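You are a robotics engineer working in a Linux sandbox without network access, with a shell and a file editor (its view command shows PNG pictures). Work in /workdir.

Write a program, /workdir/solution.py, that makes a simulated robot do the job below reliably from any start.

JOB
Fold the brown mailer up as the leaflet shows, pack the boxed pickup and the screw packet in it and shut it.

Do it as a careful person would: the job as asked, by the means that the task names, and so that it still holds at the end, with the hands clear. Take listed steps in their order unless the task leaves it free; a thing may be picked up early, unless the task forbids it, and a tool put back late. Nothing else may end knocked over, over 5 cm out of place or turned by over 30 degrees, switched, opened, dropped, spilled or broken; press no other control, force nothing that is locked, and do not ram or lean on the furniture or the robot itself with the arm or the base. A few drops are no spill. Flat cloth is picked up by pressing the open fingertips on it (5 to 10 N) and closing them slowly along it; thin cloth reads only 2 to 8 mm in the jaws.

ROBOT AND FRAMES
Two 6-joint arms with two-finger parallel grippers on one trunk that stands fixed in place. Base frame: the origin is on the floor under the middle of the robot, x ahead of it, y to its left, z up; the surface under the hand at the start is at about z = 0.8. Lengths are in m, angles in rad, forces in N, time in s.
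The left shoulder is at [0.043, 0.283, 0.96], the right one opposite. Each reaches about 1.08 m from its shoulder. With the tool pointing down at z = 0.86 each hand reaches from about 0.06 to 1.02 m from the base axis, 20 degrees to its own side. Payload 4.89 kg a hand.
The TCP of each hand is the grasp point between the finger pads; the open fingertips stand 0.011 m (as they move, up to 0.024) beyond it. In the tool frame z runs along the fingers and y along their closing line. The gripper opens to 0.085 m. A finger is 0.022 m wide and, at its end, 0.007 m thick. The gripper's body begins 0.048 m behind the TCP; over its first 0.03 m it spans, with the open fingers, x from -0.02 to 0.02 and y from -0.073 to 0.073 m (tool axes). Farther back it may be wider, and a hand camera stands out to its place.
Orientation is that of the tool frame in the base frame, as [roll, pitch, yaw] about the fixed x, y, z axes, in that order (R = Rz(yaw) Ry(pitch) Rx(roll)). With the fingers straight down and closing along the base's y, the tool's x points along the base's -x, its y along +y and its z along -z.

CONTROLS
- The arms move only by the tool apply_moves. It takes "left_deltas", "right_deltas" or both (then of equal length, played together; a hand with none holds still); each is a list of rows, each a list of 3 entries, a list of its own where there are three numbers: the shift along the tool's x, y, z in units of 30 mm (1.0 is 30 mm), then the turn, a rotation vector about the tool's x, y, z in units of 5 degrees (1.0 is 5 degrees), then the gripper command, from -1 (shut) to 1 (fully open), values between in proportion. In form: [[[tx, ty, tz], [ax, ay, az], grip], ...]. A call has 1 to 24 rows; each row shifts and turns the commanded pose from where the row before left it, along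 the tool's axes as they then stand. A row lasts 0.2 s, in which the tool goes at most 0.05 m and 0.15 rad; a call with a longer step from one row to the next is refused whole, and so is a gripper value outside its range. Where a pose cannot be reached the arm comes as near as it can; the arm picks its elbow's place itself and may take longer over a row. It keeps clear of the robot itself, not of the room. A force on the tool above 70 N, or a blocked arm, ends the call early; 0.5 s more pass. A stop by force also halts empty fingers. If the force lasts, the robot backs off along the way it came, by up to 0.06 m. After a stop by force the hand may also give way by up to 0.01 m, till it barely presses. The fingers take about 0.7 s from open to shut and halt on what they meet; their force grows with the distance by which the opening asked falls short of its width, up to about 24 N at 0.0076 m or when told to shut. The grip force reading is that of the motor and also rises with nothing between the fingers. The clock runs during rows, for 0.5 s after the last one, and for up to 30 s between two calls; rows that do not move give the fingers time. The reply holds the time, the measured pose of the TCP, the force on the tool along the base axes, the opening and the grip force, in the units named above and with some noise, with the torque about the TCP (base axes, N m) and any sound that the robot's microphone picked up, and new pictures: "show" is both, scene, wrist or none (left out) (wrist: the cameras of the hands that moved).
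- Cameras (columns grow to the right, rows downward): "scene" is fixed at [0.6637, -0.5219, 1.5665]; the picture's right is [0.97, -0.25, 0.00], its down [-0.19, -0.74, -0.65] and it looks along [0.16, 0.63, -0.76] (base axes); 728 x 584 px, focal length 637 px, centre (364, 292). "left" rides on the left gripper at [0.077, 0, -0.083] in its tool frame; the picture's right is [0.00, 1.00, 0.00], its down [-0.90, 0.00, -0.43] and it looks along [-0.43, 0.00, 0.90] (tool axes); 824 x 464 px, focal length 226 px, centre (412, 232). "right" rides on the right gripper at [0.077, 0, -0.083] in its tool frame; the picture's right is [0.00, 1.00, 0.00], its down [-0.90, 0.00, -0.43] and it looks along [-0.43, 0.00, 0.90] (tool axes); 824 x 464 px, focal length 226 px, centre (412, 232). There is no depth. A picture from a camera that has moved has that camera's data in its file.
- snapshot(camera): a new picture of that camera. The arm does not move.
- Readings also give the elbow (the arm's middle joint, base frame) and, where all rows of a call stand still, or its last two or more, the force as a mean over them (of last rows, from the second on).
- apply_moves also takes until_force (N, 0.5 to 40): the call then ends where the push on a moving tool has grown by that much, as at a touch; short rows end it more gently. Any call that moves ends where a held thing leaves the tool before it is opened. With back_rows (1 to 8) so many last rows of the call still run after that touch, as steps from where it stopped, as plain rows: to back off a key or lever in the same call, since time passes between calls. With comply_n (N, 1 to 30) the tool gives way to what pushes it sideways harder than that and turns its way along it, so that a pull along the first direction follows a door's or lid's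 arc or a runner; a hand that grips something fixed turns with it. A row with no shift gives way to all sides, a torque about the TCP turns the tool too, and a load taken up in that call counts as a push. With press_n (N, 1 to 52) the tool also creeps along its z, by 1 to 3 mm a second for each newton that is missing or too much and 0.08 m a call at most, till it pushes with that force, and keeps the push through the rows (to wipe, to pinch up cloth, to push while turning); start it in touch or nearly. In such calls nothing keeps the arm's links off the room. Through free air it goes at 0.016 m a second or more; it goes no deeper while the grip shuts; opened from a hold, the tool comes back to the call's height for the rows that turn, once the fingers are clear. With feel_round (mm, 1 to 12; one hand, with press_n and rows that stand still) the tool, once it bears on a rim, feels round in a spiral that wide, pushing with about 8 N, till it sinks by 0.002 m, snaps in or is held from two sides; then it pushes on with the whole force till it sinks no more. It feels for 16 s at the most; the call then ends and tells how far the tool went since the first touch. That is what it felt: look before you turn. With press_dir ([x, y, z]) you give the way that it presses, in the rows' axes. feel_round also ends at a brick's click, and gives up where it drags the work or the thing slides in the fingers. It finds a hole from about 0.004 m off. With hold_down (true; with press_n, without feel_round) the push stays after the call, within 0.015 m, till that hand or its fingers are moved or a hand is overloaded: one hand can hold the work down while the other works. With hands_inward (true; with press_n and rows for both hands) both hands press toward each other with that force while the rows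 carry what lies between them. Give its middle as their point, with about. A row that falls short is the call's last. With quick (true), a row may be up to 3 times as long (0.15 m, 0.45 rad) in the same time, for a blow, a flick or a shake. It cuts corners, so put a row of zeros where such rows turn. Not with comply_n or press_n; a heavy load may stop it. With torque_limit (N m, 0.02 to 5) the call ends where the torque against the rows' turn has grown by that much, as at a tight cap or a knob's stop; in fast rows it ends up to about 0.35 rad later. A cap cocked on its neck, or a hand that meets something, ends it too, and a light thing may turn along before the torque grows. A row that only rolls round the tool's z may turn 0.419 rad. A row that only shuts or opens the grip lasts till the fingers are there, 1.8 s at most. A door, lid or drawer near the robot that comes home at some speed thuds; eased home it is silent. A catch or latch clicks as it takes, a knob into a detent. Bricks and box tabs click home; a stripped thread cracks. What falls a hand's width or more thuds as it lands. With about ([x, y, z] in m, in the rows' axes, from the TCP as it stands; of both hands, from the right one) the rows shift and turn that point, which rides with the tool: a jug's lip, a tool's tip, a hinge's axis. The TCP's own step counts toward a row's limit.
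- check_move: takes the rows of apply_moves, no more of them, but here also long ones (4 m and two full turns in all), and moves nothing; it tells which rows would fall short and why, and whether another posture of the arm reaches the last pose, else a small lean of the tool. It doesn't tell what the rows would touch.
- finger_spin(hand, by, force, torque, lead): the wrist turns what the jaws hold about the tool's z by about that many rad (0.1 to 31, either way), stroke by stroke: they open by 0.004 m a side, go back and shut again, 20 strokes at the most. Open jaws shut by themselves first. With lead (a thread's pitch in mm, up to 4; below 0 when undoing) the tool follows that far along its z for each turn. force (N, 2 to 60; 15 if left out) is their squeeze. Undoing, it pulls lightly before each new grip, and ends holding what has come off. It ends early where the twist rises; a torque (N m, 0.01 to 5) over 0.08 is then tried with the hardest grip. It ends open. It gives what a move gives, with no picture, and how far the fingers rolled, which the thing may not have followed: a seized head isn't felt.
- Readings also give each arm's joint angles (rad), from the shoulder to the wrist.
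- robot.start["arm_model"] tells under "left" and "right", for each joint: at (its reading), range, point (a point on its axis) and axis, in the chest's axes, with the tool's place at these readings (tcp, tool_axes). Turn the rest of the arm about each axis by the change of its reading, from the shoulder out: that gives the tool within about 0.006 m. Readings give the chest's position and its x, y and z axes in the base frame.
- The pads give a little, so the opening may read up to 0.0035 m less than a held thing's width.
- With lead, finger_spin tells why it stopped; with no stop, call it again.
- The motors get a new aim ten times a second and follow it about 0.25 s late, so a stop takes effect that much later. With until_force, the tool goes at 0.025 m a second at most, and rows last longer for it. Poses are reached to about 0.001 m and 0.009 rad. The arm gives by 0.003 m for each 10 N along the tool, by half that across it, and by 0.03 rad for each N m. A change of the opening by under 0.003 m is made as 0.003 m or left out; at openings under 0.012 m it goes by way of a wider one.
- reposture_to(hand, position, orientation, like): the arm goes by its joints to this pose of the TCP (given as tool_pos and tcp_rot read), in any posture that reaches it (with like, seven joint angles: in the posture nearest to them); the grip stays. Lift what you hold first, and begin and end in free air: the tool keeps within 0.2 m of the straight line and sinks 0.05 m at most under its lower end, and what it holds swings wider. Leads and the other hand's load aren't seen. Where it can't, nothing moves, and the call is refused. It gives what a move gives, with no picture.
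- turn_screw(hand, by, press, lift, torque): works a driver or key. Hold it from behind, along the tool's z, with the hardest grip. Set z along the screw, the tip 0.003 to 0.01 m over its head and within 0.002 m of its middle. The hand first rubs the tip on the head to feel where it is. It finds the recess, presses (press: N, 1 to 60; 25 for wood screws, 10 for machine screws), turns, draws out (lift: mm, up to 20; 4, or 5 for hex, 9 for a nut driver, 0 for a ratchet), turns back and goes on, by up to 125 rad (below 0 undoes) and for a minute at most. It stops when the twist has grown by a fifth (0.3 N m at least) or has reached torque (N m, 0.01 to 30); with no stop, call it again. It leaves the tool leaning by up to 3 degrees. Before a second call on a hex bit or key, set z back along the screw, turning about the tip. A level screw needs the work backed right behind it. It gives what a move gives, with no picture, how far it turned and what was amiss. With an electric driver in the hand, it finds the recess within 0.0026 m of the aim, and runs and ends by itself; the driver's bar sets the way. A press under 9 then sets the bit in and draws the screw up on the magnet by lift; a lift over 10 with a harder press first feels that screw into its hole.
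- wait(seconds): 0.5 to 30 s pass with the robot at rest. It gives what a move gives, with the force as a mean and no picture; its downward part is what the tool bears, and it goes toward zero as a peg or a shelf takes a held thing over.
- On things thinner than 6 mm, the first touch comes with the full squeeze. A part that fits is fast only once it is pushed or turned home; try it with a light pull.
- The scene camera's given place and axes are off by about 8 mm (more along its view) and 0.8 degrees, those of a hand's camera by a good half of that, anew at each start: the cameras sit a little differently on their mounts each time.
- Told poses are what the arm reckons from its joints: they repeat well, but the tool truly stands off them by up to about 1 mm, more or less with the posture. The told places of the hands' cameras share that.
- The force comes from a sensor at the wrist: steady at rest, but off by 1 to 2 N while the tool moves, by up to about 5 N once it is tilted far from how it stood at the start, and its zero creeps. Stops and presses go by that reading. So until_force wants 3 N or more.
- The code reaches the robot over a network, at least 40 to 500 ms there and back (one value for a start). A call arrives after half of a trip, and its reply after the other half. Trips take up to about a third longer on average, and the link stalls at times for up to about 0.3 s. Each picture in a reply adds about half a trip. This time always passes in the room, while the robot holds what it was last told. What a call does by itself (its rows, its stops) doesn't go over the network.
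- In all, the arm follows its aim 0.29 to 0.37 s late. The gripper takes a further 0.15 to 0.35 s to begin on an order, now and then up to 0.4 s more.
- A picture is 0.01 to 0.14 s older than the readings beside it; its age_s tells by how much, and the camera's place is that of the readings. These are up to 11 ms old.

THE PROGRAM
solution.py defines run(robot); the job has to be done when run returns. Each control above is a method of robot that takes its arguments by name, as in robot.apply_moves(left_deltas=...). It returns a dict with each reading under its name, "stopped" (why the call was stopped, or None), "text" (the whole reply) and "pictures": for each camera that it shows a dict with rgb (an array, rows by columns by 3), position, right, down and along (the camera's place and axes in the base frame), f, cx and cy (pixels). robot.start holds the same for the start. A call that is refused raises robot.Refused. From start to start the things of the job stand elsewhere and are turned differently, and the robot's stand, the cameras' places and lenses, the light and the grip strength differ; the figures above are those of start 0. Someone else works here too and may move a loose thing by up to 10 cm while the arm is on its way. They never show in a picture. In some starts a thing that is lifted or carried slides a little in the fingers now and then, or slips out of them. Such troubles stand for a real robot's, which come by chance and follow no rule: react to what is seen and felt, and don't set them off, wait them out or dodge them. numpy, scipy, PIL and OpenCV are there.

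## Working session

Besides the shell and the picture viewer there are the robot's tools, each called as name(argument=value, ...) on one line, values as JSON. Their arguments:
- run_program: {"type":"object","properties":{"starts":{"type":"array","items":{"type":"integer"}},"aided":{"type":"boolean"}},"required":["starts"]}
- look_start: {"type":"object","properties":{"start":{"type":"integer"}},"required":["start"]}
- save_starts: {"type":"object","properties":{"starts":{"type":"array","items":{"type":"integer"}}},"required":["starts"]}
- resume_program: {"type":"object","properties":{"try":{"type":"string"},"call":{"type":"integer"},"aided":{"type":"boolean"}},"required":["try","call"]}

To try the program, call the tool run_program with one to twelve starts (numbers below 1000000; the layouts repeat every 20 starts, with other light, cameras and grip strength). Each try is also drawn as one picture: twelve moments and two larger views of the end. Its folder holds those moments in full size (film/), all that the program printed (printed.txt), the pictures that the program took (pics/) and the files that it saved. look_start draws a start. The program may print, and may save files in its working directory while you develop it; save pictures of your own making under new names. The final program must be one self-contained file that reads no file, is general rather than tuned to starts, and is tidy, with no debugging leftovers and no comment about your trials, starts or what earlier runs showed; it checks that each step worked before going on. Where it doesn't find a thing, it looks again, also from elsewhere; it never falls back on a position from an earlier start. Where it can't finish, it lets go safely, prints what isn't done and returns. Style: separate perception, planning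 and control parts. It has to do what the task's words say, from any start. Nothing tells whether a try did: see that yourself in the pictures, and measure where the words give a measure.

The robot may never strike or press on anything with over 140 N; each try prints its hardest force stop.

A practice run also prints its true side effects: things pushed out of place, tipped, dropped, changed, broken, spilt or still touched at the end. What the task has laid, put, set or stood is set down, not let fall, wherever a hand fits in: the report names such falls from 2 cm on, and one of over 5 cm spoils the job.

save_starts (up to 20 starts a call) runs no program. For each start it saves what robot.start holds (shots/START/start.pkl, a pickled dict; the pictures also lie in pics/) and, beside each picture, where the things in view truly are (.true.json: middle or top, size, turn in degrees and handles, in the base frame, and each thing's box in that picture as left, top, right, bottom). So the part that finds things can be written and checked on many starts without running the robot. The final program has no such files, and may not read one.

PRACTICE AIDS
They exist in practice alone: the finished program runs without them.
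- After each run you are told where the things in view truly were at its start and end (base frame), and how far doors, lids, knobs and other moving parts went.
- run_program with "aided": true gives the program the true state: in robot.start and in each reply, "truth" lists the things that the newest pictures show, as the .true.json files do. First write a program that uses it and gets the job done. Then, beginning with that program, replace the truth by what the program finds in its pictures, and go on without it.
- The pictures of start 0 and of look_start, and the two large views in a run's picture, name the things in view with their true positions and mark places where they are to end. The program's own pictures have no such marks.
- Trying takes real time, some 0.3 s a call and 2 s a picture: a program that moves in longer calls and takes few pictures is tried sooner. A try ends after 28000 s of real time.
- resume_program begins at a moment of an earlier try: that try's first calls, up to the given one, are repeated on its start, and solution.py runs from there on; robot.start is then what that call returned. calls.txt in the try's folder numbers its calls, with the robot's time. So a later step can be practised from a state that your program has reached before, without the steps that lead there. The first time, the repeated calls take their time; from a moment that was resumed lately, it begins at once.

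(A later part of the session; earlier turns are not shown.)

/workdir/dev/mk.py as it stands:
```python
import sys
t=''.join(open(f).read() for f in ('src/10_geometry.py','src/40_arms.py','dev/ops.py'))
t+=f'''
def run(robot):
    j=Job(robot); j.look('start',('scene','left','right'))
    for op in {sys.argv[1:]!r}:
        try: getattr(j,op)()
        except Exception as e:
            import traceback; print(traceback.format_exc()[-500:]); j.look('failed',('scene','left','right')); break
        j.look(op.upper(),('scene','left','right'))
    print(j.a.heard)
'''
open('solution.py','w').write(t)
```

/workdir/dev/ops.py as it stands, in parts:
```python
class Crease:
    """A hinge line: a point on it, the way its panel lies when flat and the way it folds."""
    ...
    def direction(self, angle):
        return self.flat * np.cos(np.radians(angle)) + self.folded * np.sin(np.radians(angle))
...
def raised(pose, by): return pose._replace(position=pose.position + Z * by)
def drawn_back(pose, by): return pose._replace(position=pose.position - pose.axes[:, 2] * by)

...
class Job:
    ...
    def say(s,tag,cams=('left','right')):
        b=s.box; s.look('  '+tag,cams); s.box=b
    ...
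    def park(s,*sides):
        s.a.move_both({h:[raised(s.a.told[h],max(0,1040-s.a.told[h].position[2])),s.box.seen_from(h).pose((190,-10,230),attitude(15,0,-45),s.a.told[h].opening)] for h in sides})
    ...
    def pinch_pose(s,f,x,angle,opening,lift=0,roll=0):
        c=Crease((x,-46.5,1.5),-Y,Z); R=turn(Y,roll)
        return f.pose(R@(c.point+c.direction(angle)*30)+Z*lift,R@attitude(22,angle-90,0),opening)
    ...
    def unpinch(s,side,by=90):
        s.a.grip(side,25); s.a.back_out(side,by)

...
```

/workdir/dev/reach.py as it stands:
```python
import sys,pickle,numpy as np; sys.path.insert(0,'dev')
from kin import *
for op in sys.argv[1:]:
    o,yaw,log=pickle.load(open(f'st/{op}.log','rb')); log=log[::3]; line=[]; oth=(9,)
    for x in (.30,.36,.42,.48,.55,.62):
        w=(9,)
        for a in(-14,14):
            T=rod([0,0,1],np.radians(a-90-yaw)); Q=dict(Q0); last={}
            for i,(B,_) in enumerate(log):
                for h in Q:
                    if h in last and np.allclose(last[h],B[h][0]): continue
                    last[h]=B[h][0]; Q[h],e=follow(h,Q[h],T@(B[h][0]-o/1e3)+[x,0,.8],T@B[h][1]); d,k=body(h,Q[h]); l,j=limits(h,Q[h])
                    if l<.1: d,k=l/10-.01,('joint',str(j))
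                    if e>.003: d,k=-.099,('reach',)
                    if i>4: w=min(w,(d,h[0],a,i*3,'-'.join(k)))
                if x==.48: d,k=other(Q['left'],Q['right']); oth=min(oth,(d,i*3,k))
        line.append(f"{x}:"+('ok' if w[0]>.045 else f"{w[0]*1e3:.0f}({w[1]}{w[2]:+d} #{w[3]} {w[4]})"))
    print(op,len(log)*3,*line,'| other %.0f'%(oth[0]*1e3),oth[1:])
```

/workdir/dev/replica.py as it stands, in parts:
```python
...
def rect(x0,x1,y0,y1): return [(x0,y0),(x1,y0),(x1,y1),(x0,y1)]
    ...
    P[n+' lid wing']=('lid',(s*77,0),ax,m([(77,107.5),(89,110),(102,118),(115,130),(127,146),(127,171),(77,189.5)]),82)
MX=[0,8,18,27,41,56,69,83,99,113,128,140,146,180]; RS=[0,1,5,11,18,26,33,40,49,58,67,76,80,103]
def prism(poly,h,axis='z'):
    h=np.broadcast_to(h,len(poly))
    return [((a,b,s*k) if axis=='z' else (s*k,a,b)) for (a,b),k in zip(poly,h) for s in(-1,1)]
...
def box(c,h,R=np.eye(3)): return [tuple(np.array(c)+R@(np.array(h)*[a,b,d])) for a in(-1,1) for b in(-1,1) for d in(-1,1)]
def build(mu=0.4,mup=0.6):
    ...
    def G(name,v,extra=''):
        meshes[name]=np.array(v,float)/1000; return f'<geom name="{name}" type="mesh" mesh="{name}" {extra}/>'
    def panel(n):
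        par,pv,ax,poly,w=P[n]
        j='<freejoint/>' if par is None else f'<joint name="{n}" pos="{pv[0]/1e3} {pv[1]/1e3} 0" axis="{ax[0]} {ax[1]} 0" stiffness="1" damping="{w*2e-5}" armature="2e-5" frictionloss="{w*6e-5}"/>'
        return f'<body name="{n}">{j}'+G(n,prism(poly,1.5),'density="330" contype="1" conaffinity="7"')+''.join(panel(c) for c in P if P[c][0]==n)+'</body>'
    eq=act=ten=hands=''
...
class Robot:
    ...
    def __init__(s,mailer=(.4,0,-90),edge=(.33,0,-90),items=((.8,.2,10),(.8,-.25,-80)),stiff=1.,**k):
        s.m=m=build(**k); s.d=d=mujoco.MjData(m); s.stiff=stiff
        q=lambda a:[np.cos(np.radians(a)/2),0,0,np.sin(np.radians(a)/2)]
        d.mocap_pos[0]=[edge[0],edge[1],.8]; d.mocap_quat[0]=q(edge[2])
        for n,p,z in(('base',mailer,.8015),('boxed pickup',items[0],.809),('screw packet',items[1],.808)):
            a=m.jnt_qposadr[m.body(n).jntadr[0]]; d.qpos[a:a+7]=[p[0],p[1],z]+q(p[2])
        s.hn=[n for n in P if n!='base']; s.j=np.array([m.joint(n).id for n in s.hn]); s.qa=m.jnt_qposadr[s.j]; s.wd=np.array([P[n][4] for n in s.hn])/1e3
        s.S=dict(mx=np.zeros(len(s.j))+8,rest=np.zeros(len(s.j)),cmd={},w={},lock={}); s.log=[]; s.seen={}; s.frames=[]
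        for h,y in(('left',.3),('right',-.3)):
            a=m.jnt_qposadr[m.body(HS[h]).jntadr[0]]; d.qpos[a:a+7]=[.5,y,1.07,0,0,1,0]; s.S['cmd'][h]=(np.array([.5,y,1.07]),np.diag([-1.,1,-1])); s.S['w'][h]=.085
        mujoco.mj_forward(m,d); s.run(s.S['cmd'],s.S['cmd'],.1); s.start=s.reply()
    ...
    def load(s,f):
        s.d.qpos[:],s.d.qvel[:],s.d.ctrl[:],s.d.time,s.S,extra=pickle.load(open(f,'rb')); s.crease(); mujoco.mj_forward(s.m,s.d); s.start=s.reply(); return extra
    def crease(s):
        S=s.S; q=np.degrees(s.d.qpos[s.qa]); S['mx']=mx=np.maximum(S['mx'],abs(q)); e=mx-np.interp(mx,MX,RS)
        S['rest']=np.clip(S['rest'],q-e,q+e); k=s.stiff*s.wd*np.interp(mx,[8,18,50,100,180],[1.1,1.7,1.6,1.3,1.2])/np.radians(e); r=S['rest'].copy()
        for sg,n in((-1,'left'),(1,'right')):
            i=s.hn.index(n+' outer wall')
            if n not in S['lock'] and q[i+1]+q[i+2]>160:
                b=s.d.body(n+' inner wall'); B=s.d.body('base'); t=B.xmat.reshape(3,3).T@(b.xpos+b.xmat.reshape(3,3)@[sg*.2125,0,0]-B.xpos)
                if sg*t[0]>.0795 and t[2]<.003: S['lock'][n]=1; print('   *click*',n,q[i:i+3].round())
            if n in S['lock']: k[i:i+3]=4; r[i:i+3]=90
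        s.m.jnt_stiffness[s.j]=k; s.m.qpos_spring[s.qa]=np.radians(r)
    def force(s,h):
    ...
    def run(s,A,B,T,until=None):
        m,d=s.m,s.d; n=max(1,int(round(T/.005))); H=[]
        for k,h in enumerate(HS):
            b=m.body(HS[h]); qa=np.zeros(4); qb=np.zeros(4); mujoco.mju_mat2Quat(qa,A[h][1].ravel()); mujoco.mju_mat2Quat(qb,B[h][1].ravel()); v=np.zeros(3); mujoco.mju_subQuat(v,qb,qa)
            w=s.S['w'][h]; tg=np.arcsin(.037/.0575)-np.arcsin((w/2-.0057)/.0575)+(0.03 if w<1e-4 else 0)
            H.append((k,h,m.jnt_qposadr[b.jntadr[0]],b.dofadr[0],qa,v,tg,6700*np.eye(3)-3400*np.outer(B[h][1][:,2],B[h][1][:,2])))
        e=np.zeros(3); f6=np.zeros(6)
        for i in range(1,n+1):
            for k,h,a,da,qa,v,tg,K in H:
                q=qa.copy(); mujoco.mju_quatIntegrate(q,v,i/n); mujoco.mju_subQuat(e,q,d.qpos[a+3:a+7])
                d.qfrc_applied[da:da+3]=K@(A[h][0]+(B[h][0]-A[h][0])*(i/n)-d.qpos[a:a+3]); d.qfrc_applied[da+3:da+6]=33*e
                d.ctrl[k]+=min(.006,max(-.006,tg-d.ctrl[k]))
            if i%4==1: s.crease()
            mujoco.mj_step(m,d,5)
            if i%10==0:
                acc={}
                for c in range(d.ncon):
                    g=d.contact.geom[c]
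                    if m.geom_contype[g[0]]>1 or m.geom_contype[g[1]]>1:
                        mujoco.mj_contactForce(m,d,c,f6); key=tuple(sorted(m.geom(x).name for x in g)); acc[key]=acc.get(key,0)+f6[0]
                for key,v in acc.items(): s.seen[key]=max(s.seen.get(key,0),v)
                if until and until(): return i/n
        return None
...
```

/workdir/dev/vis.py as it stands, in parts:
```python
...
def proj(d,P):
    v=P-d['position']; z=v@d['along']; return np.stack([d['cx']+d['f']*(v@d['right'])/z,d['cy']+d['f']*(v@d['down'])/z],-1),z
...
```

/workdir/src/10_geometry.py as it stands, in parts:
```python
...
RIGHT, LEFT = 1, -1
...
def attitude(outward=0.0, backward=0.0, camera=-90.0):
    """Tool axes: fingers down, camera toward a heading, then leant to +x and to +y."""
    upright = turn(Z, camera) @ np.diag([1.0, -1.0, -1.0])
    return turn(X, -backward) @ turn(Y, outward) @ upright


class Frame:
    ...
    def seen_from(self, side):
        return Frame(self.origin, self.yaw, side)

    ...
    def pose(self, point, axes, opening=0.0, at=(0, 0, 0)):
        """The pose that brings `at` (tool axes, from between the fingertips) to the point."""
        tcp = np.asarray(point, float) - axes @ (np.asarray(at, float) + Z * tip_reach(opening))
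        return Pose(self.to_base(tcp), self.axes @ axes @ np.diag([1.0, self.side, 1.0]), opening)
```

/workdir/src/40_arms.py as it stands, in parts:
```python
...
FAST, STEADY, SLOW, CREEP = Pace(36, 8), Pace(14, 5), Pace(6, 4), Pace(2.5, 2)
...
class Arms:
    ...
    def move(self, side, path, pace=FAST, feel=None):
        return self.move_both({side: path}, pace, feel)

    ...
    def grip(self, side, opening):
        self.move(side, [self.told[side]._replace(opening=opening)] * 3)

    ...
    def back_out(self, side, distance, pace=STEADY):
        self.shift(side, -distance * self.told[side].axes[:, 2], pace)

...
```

View /workdir/view/a.jpg

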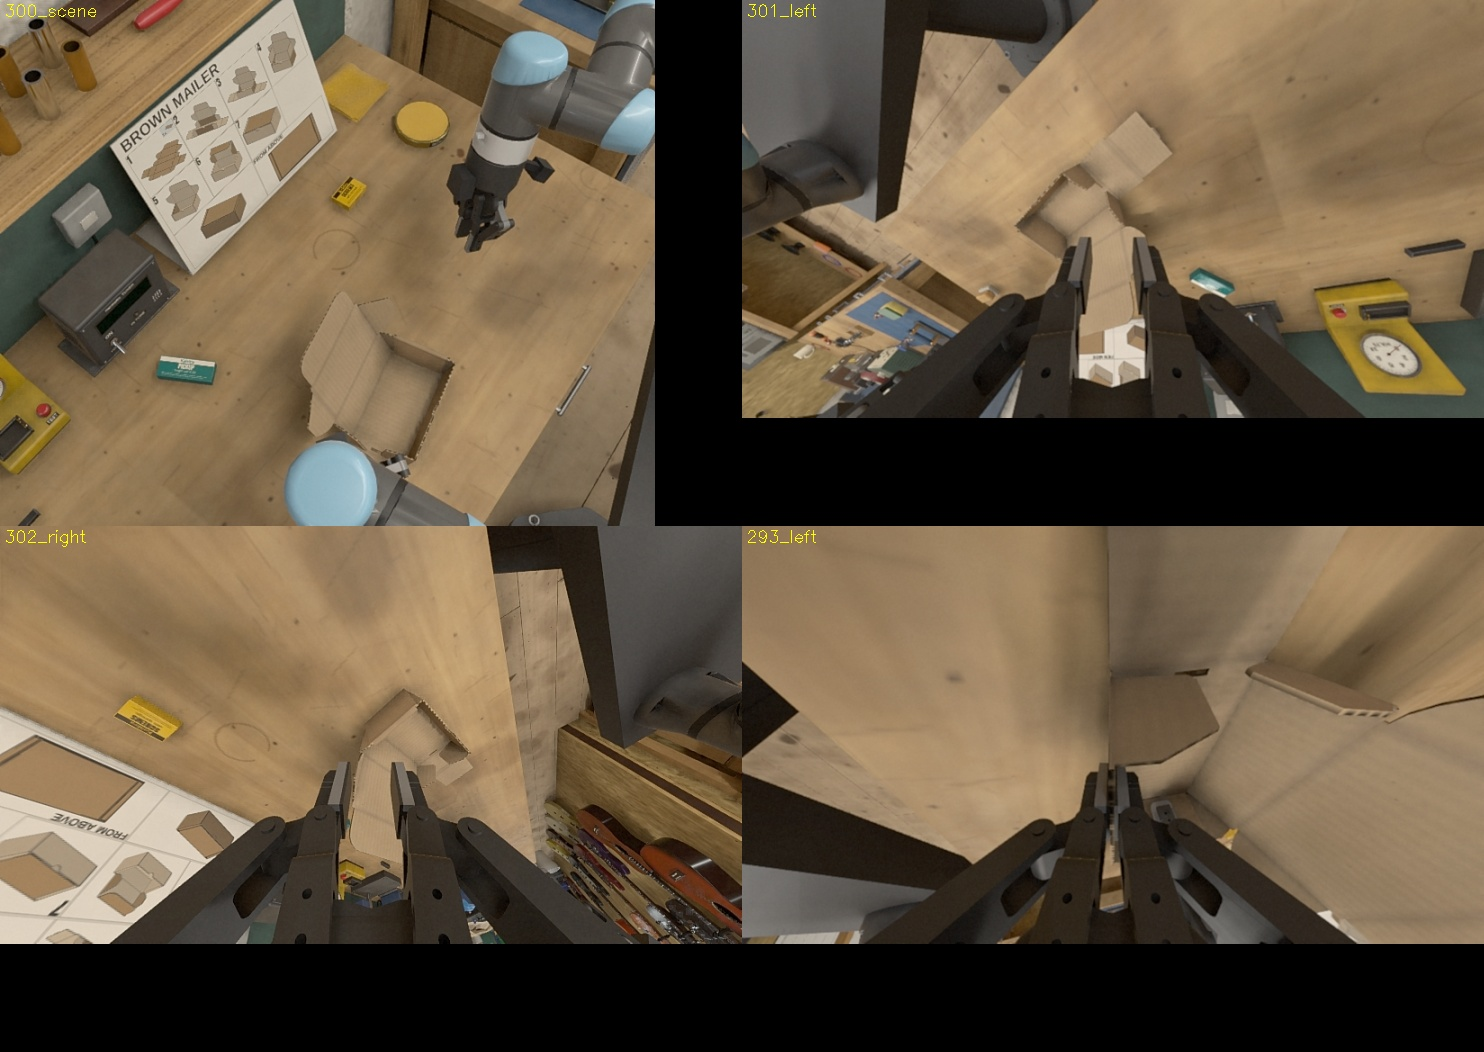

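```bash
cd /workdir && sed -n '240,246p' runs/018*/calls.txt && cat >> dev/ops.py <<'E'
    def x1(s):
        a=s.a; f=s.box; O=attitude(0,0,-90); jaws=lambda x,z,w:f.pose((x+w/2,0,z),O,w)
        a.move(RIGHT,[jaws(79.7,14,9.8)]*2,CREEP); print([k for k in a.reading if not k.startswith(('left','right'))],a.reading['text'][-200:]); s.say('w10')
        a.grip(RIGHT,25); a.back_out(RIGHT,60); a.grip(RIGHT,0)
        a.move(RIGHT,f.pose((81,0,68),O),SLOW)
        for z in(62,59,56,53): a.move(RIGHT,f.pose((81,0,z),O),CREEP); s.say(f'press{z}')
        a.back_out(RIGHT,30); s.say('off')
        g=f.seen_from(LEFT)
        for w in(90,98,106): a.move(LEFT,s.pinch_pose(g,35,w,0),CREEP); s.say(f'fw{w}')
        s.unpinch(LEFT); s.say('free'); s.park(LEFT,RIGHT)
E
python3 dev/mk.py x1
```

```text
240 436.8 s snapshot
241 436.9 s snapshot
242 438.5 s apply_moves
243 438.5 s snapshot
244 438.6 s snapshot
245 440.2 s apply_moves
246 440.2 s snapshot
```

resume_program(try="018_start13", call=242, aided=true)

```text
start 13: the program ran to its end; ended at 463 s after 38 calls; force stops 0; side effects: none; picture: runs/019_start13/film.png
truly, at the start (base frame, m): brown mailer middle [0.629, -0.102, 0.801], turned -83.0 degrees; boxed pickup middle [0.871, 0.053, 0.809], turned -164.0 degrees; brown mailer inside top [0.633, -0.101, 0.803], turned -83.0 degrees; screw packet middle [0.763, -0.382, 0.808], turned -101.0 degrees; brown mailer right front ear middle [0.567, -0.215, 0.801], turned to -0.0 degrees (shut 90.0, open 0.0); brown mailer right inner wall middle [0.65, -0.283, 0.801], turned to -0.0 degrees (shut 90.0, open 0.0); brown mailer right wall top middle [0.647, -0.252, 0.801], turned to -0.0 degrees (shut 90.0, open 0.0); brown mailer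 right outer wall middle [0.643, -0.219, 0.801], turned to -0.0 degrees (shut 90.0, open 0.0); brown mailer front wall middle [0.554, -0.11, 0.801], turned to -0.0 degrees (shut 90.0, open 0.0); brown mailer right back ear middle [0.715, -0.197, 0.801], turned to 0.0 degrees (shut 90.0, open 0.0); felt polishing block middle [0.539, -0.557, 0.818], turned -104.0 degrees; brown mailer back wall middle [0.705, -0.093, 0.801], turned to -0.0 degrees (shut 90.0, open 0.0); brown mailer right lid wing middle [0.79, -0.182, 0.801], turned to 0.0 degrees (shut 90.0, open 0.0); brown mailer left front ear middle [0.543, -0.006, 0.801], turned to -0.0 degrees (shut 90.0, open 0.0); brown mailer left outer wall middle [0.616, 0.015, 0.801], turned to -0.0 degrees (shut 90.0, open 0.0); brown mailer lid middle [0.779, -0.084, 0.801], turned to -0.0 degrees (shut 90.0, open 0.0)
truly, at the end (base frame, m): brown mailer middle [0.539, -0.031, 0.801], turned -92.0 degrees; boxed pickup middle [0.871, 0.053, 0.809], turned -164.0 degrees; brown mailer inside top [0.543, -0.031, 0.803], turned -92.0 degrees; screw packet middle [0.763, -0.382, 0.808], turned -101.0 degrees; brown mailer right wall top middle [0.537, -0.116, 0.861], turned to 77.9 degrees (shut 90.0, open 0.0); brown mailer left front ear middle [0.516, 0.056, 0.829], turned to 87.1 degrees (shut 90.0, open 0.0); brown mailer front wall middle [0.494, -0.029, 0.831], turned to 91.3 degrees (shut 90.0, open 0.0); brown mailer right inner wall middle [0.537, -0.112, 0.833], turned to 101.2 degrees (shut 90.0, open 0.0); brown mailer right outer wall middle [0.536, -0.119, 0.831], turned to 89.6 degrees (shut 90.0, open 0.0); brown mailer right front ear middle [0.511, -0.115, 0.829], turned to 89.4 degrees (shut 90.0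, open 0.0); brown mailer right back ear middle [0.578, -0.117, 0.836], turned to 89.2 degrees (shut 90.0, open 0.0); brown mailer right lid wing middle [0.617, -0.125, 0.9], turned to 45.8 degrees (shut 90.0, open 0.0); brown mailer left back ear middle [0.585, 0.057, 0.835], turned to 77.1 degrees (shut 90.0, open 0.0); brown mailer left outer wall middle [0.543, 0.087, 0.802], turned to 0.6 degrees (shut 90.0, open 0.0); brown mailer back wall middle [0.6, -0.033, 0.828], turned to 61.8 degrees (shut 90.0, open 0.0); brown mailer left wall top middle [0.544, 0.12, 0.802], turned to 0.9 degrees (shut 90.0, open 0.0)
truly, parts that move: brown mailer right front ear turns from 90 (shut) to 0 (open) degrees: -0 at the start, -1.7 to 162.7 on the way, 89.4 at the end; brown mailer right inner wall turns from 90 (shut) to 0 (open) degrees: -0 at the start, -0 to 109.4 on the way, 101.2 at the end; brown mailer right wall top turns from 90 (shut) to 0 (open) degrees: -0 at the start, -0 to 84 on the way, 77.9 at the end; brown mailer right outer wall turns from 90 (shut) to 0 (open) degrees: -0 at the start, -0 to 93.6 on the way, 89.6 at the end; brown mailer front wall turns from 90 (shut) to 0 (open) degrees: -0 at the start, -0 to 91.4 on the way, 91.3 at the end; brown mailer right back ear turns from 90 (shut) to 0 (open) degrees: 0 at the start, -1.3 to 145.4 on the way, 89.2 at the end; brown mailer back wall turns from 90 (shut) to 0 (open) degrees: -0 at the start, -0 to 75 on the way, 61.8 at the end; brown mailer right lid wing turns from 90 (shut) to 0 (open) degrees: 0 at the start, 0 to 91.5 on the way, 45.8 at the end
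t #3 ([531, -31, 802], -92, 0) bw=61 fw=78 lbe=77 lfe=87 rbe=89 rfe=89 riw=84 rlw=46 row=89 rwt=82 L[ 1 -1  2]w3 e0 R[-1  0  1]w23 e0
['stopped', 'text', 'time_s', 'chest position', 'chest axes', 'truth', 'pictures'] ht_elbow: [0.2101, -0.361, 1.3531]
right joints allow a turn about the tool's z of: [2.618, -3.316]
chest position: [-0.0, 0.0002, 0.96]
chest axes: [[1.0, 0.0, 0.0], [0.0, 1.0, 0.0], [0.0, 0.0, 1.0]]
  w10 #6 ([530, -31, 802], -93, 0) bw=61 fw=78 lbe=77 lfe=87 rbe=89 rfe=89 riw=109 rlw=46 row=90 rwt=71 L[ 0 -3  1]w3 e0 R[0 3 1]w9 e1
  press62 #13 ([531, -31, 802], -92, 0) bw=61 fw=78 lbe=77 lfe=87 l=2 rbe=89 rfe=89 riw=107 rlw=46 row=90 rwt=72 L[1 1 1]w3 e1 R[ 1 -1  3]w0 e2
  press59 #16 ([531, -31, 802], -92, 0) bw=61 fw=78 lbe=77 lfe=87 l=2 rbe=89 rfe=89 riw=103 rlw=46 row=90 rwt=76 L[0 1 1]w3 e1 R[ 2 -2  9]w0 e4
  press56 #19 ([531, -30, 802], -92, 0) bw=61 fw=78 lbe=77 lfe=87 l=2 rbe=89 rfe=90 riw=101 rlw=46 row=90 rwt=78 L[-1  1  1]w3 e1 R[ 2 -3 14]w0 e6
  press53 #22 ([531, -30, 802], -92, 0) bw=61 fw=78 lbe=77 lfe=87 l=2 rbe=89 rfe=90 riw=100 rlw=46 row=90 rwt=79 L[-1  2  1]w3 e1 R[ 2 -5 22]w0 e9
  off #25 ([531, -30, 802], -92, 0) bw=61 fw=78 lbe=77 lfe=87 l=2 rbe=89 rfe=89 riw=101 rlw=46 row=89 rwt=78 L[0 0 1]w3 e1 R[ 0 -1 -1]w0 e1
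  fw90 #28 ([532, -31, 802], -92, 0) bw=61 fw=90 lbe=77 lfe=87 l=2 rbe=89 rfe=89 riw=101 rlw=46 row=90 rwt=78 L[0 0 3]w3 e1 R[ 0 -1 -1]w0 e1
  fw98 #31 ([535, -31, 804], -92, 3) bw=61 fw=91 lbe=77 lfe=87 rbe=89 rfe=89 riw=101 rlw=46 row=90 rwt=78 L[ 0 -4 13]w4 e5 R[ 0 -1 -1]w0 e1
  fw106 #34 ([541, -31, 804], -91, 3) bw=61 fw=91 lbe=77 lfe=87 rbe=89 rfe=89 riw=101 rlw=46 row=90 rwt=78 L[ 3 -6 20]w7 e8 R[ 0  0 -1]w0 e1
   > 35 left hand out of reach, approached as far as the arm can: row 1 (row 1: the arm can't take that pose from this posture; short by 0.0 m and 0.087 rad)
self.told[side]._replace(opening=opening)] * 3)
    ~~~~~~~~~^^^^^^^^^^^^^^^^^^^^^^^^^^^^^^^^^^^^^^^^^^^^^^^^^^^^^^^
  File "solution.py", line 100, in move
    return self.move_both({side: path}, pace, feel)
           ~~~~~~~~~~~~~~^^^^^^^^^^^^^^^^^^^^^^^^^^
  File "solution.py", line 120, in move_both
    raise Trouble(stop)
<run_path>.Trouble: left hand out of reach, approached as far as the arm can: row 1 (row 1: the arm can't take that pose from this posture; short by 0.0 m and 0.087 rad)

failed #38 ([539, -31, 801], -92, 0) bw=62 fw=91 lbe=77 lfe=87 rbe=89 rfe=89 riw=101 rlw=46 row=90 rwt=78 L[ 0 -1  0]w25 e0 R[ 1 -1 -1]w0 e1
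[]
```

```bash
cd /workdir && tail -5 runs/019*/calls.txt && cat >> dev/ops.py <<'E'
    def x2(s):
        a=s.a; a.back_out(LEFT,80); s.park(LEFT,RIGHT)
    def x3(s):
        a=s.a; f=s.box; g=f.seen_from(LEFT); O=attitude(0,-20,-90); p=f.pose((84.6,-12,35),O,30)
        a.move(RIGHT,[drawn_back(p,120),drawn_back(p,50)]); a.move(RIGHT,p,STEADY); a.grip(RIGHT,0); s.say('held')
        c=Crease((20,46.5,1.5),Y,Z); O=attitude(12,0,-90)
        P=lambda t,r=200:g.pose(c.point+c.direction(t)*r,O,at=(12,0,-20))
        a.move(LEFT,[g.pose((60,150,260),O),raised(P(58,212),60)]); a.move(LEFT,P(58,212),STEADY)
        for t in(80,90,96,104):
            a.move(LEFT,[P(62),P(72),P(t)],SLOW); s.say(f'push{t}'); a.move(LEFT,[P(72),P(60)],SLOW); s.say('back')
        a.back_out(LEFT,60); a.grip(RIGHT,30); s.say('let go'); a.back_out(RIGHT,80); s.park(LEFT,RIGHT)
E
python3 dev/mk.py x2 x3
```

```text
276 459.8 s snapshot
277 462.6 s apply_moves
278 462.7 s snapshot
279 462.8 s snapshot
280 462.9 s snapshot
```

resume_program(try="019_start13", call=277, aided=true)

```text
start 13: the program ran to its end; ended at 527 s after 50 calls; force stops 0; side effects: none; picture: runs/020_start13/film.png
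truly, at the start (base frame, m): brown mailer middle [0.629, -0.102, 0.801], turned -83.0 degrees; boxed pickup middle [0.871, 0.053, 0.809], turned -164.0 degrees; brown mailer inside top [0.633, -0.101, 0.803], turned -83.0 degrees; screw packet middle [0.763, -0.382, 0.808], turned -101.0 degrees; brown mailer right front ear middle [0.567, -0.215, 0.801], turned to -0.0 degrees (shut 90.0, open 0.0); brown mailer right inner wall middle [0.65, -0.283, 0.801], turned to -0.0 degrees (shut 90.0, open 0.0); brown mailer right wall top middle [0.647, -0.252, 0.801], turned to -0.0 degrees (shut 90.0, open 0.0); brown mailer right outer wall middle [0.643, -0.219, 0.801], turned to -0.0 degrees (shut 90.0, open 0.0); brown mailer front wall middle [0.554, -0.11, 0.801], turned to -0.0 degrees (shut 90.0, open 0.0); brown mailer right back ear middle [0.715, -0.197, 0.801], turned to 0.0 degrees (shut 90.0, open 0.0); felt polishing block middle [0.539, -0.557, 0.818], turned -104.0 degrees; brown mailer back wall middle [0.705, -0.093, 0.801], turned to -0.0 degrees (shut 90.0, open 0.0); brown mailer right lid wing middle [0.79, -0.182, 0.801], turned to 0.0 degrees (shut 90.0, open 0.0); brown mailer left front ear middle [0.543, -0.006, 0.801], turned to -0.0 degrees (shut 90.0, open 0.0); brown mailer left outer wall middle [0.616, 0.015, 0.801], turned to -0.0 degrees (shut 90.0, open 0.0); brown mailer lid middle [0.779, -0.084, 0.801], turned to -0.0 degrees (shut 90.0, open 0.0)
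truly, at the end (base frame, m): brown mailer middle [0.539, -0.031, 0.801], turned -92.0 degrees; boxed pickup middle [0.871, 0.053, 0.809], turned -164.0 degrees; brown mailer inside top [0.543, -0.031, 0.803], turned -92.0 degrees; screw packet middle [0.763, -0.382, 0.808], turned -101.0 degrees; brown mailer left lid wing middle [0.599, 0.065, 0.902], turned to 11.0 degrees (shut 90.0, open 0.0); brown mailer right lid wing middle [0.582, -0.125, 0.902], turned to 43.2 degrees (shut 90.0, open 0.0); brown mailer tuck flap middle [0.594, -0.033, 0.974], turned to 1.5 degrees (shut 90.0, open 0.0); brown mailer right wall top middle [0.536, -0.116, 0.861], turned to 76.2 degrees (shut 90.0, open 0.0); brown mailer left back ear middle [0.578, 0.057, 0.834], turned to 77.0 degrees (shut 90.0, open 0.0); brown mailer left front ear middle [0.516, 0.056, 0.829], turned to 87.0 degrees (shut 90.0, open 0.0); brown mailer left inner wall middle [0.545, 0.152, 0.803], turned to 0.7 degrees (shut 90.0, open 0.0); brown mailer left wall top middle [0.544, 0.12, 0.802], turned to 0.9 degrees (shut 90.0, open 0.0); brown mailer right outer wall middle [0.536, -0.119, 0.831], turned to 89.7 degrees (shut 90.0, open 0.0); brown mailer lid middle [0.599, -0.033, 0.903], turned to 19.8 degrees (shut 90.0, open 0.0); brown mailer right inner wall middle [0.537, -0.112, 0.833], turned to 102.9 degrees (shut 90.0, open 0.0); brown mailer left outer wall middle [0.543, 0.087, 0.802], turned to 0.5 degrees (shut 90.0, open 0.0)
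truly, parts that move: brown mailer right front ear turns from 90 (shut) to 0 (open) degrees: -0 at the start, -0 to 90.2 on the way, 89.4 at the end; brown mailer right inner wall turns from 90 (shut) to 0 (open) degrees: -0 at the start, -0 to 109.4 on the way, 102.9 at the end; brown mailer right wall top turns from 90 (shut) to 0 (open) degrees: -0 at the start, -0 to 81.9 on the way, 76.2 at the end; brown mailer right outer wall turns from 90 (shut) to 0 (open) degrees: -0 at the start, -0 to 89.9 on the way, 89.7 at the end; brown mailer front wall turns from 90 (shut) to 0 (open) degrees: -0 at the start, -0 to 91.4 on the way, 90 at the end; brown mailer right back ear turns from 90 (shut) to 0 (open) degrees: 0 at the start, 0 to 89.6 on the way, 89.3 at the end; brown mailer back wall turns from 90 (shut) to 0 (open) degrees: -0 at the start, -0 to 75.1 on the way, 73.8 at the end; brown mailer right lid wing turns from 90 (shut) to 0 (open) degrees: 0 at the start, 0 to 45.9 on the way, 43.2 at the end
start #3 ([539, -31, 801], -92, 0) bw=62 fw=91 lbe=77 lfe=87 rbe=89 rfe=89 riw=101 rlw=46 row=90 rwt=78 L[ 0 -1  0]w25 e0 R[ 1 -1 -1]w0 e0
X2 #8 ([539, -31, 801], -92, 0) lbe=77 lfe=87 llw=11 rbe=89 rfe=89 riw=101 rlw=46 row=90 rwt=78 L[ 1 -1  1]w25 e15 R[0 0 0]w0 e1
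  held #13 ([539, -31, 802], -92, 0) bw=62 fw=91 lbe=77 lfe=87 llw=11 l=2 rbe=89 rfe=89 riw=102 rlw=46 row=90 rwt=78 L[ 0 -1  0]w25 e15 R[ 0 -1 -1]w10 e1
  push80 #18 ([539, -30, 802], -92, 0) bw=74 fw=91 lfe=87 llw=11 l=10 rbe=89 rfe=89 riw=102 rlw=46 row=90 rwt=78 tf=2 L[-1  2  1]w0 e15 R[ 1 -1 -1]w10 e1
  back #21 ([539, -30, 802], -92, 0) bw=63 fw=91 lfe=87 llw=11 l=-2 rbe=89 rfe=89 riw=103 rlw=46 row=90 rwt=78 L[0 1 3]w0 e14 R[ 0 -1 -1]w10 e1
  push90 #24 ([539, -30, 802], -92, 0) bw=75 fw=91 lbe=77 llw=11 l=24 rbe=89 rfe=89 riw=103 rlw=46 row=90 rwt=78 tf=2 L[ 0  2 -1]w0 e15 R[ 1 -2  0]w10 e0
  back #27 ([539, -30, 802], -92, 0) bw=60 fw=91 lfe=87 llw=11 l=2 rbe=89 rfe=89 riw=103 rlw=46 row=90 rwt=78 L[0 1 2]w0 e14 R[ 0 -1  0]w10 e1
  push96 #30 ([539, -30, 802], -92, 0) bw=75 fw=90 lbe=77 llw=11 l=35 rbe=89 rfe=89 riw=103 rlw=46 row=90 rwt=78 tf=2 L[-1  2  0]w0 e16 R[ 1 -3  0]w10 e0
  back #33 ([539, -31, 802], -92, 0) bw=74 fw=90 lfe=87 llw=11 l=14 rbe=89 rfe=89 riw=103 rlw=46 row=90 rwt=77 L[0 0 0]w0 e15 R[ 1 -1  0]w10 e1
  push104 #37 ([536, -29, 803], -90, 1) bw=75 fw=90 lbe=77 llw=11 l=42 rbe=90 rfe=89 riw=103 rlw=44 row=90 rwt=77 tf=11 L[1 7 1]w0 e14 R[ 0 -6  1]w10 e2
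  back #41 ([539, -31, 802], -92, 0) bw=74 fw=90 lfe=87 llw=11 l=20 rbe=89 rfe=89 riw=104 rlw=43 row=90 rwt=77 L[0 0 0]w0 e15 R[ 1 -1  1]w10 e1
  let go #45 ([539, -31, 801], -92, 0) bw=74 fw=90 lfe=87 llw=11 l=20 rbe=89 rfe=89 riw=103 rlw=43 row=90 rwt=76 L[0 0 0]w0 e15 R[ 1 -1  0]w30 e1
X3 #50 ([539, -31, 801], -92, 0) lbe=77 lfe=87 llw=11 l=20 riw=103 rlw=43 row=90 rwt=76 L[0 0 0]w0 e15 R[0 0 1]w30 e1
[]
```

```bash
cd /workdir
python3 - <<'E'
t=open('dev/replica.py').read()
t=t.replace("MX=[0,8,18,27,41,56,69,83,99,113,128,140,146,180]; RS=[0,1,5,11,18,26,33,40,49,58,67,76,80,103]","MX=[0,12,30,180]; RS=[0,0,9,90.7]")
t=t.replace("np.zeros(len(s.j))+8","np.zeros(len(s.j))+12").replace("np.interp(mx,[8,18,50,100,180],[1.1,1.7,1.6,1.3,1.2])","np.interp(mx,[12,30,180],[1.1,1.25,1.3])").replace("w*6e-5","w*8e-5")
i=t.index("        for sg,n in((-1,'left'),(1,'right')):"); j=t.index("        s.m.jnt_stiffness")
t=t[:i]+t[j:]
t=t.replace("""+''.join(panel(c) for c in P""","""+(G(n+' tab',prism([((1 if 'right' in n else -1)*x,y) for x,y in rect(205,214,-9,9)],1.5),'density="1" contype="8" conaffinity="0"') if 'inner' in n else G('floor',prism(rect(-78.9,78.9,-20,20),1.5),'density="1" contype="0" conaffinity="8"') if n=='base' else '')+''.join(panel(c) for c in P""")
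t=t.replace("if m.geom_contype[g[0]]>1 or m.geom_contype[g[1]]>1:","if (m.geom_contype[g[0]]|m.geom_contype[g[1]])&6:")
open('dev/replica.py','w').write(t)
import sys,glob,cv2,numpy as np
sys.path.insert(0,'dev'); import vis
ims=[]
for run,n in(('018_start13',300),('020_start13',None),('015_start13',None),('019_start13',None)):
    f=sorted(glob.glob(f'runs/{run}/pics/*scene.png'))[-1 if run[:3]!='019' else 0]; k=int(f.split('/')[-1][:3]); d=vis.load(f); c=vis.load(f.replace('%03d_scene'%k,'%03d_right'%(k+2)))
    y=c['right']; z=-.43*c['down']+.9028*c['along']; x=np.cross(y,z); tcp=c['position']-.077*x+.083*z
    P=lambda a,b,e:vis.proj(d,tcp+(a*x+b*y+(e-138.4)*z)/1e3)[0]
    o=P(0,0,60).astype(int)-85; im=cv2.resize((255*(np.pad(d['rgb'],((99,99),(99,99),(0,0)))[o[1]+99:o[1]+269,o[0]+99:o[0]+269,::-1]/255)**.5).astype('u1'),None,fx=2.4,fy=2.4,interpolation=2)
    import replica as r; Rc=r.Rot.from_rotvec([0,-.445,0]).as_matrix()
    for V in(r.box((-50,0,28),(14,18,22)),r.box((83,0,42),(14,14,15),Rc)):
        cv2.polylines(im,[cv2.convexHull(np.array([(P(*v)-o)*2.4 for v in V]).astype('i4'))],True,(0,0,255))
    ims.append(im)
cv2.imwrite('view/a.jpg',np.hstack(ims[:1]+ims[2:]))
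E
```

```text
(no output)
```

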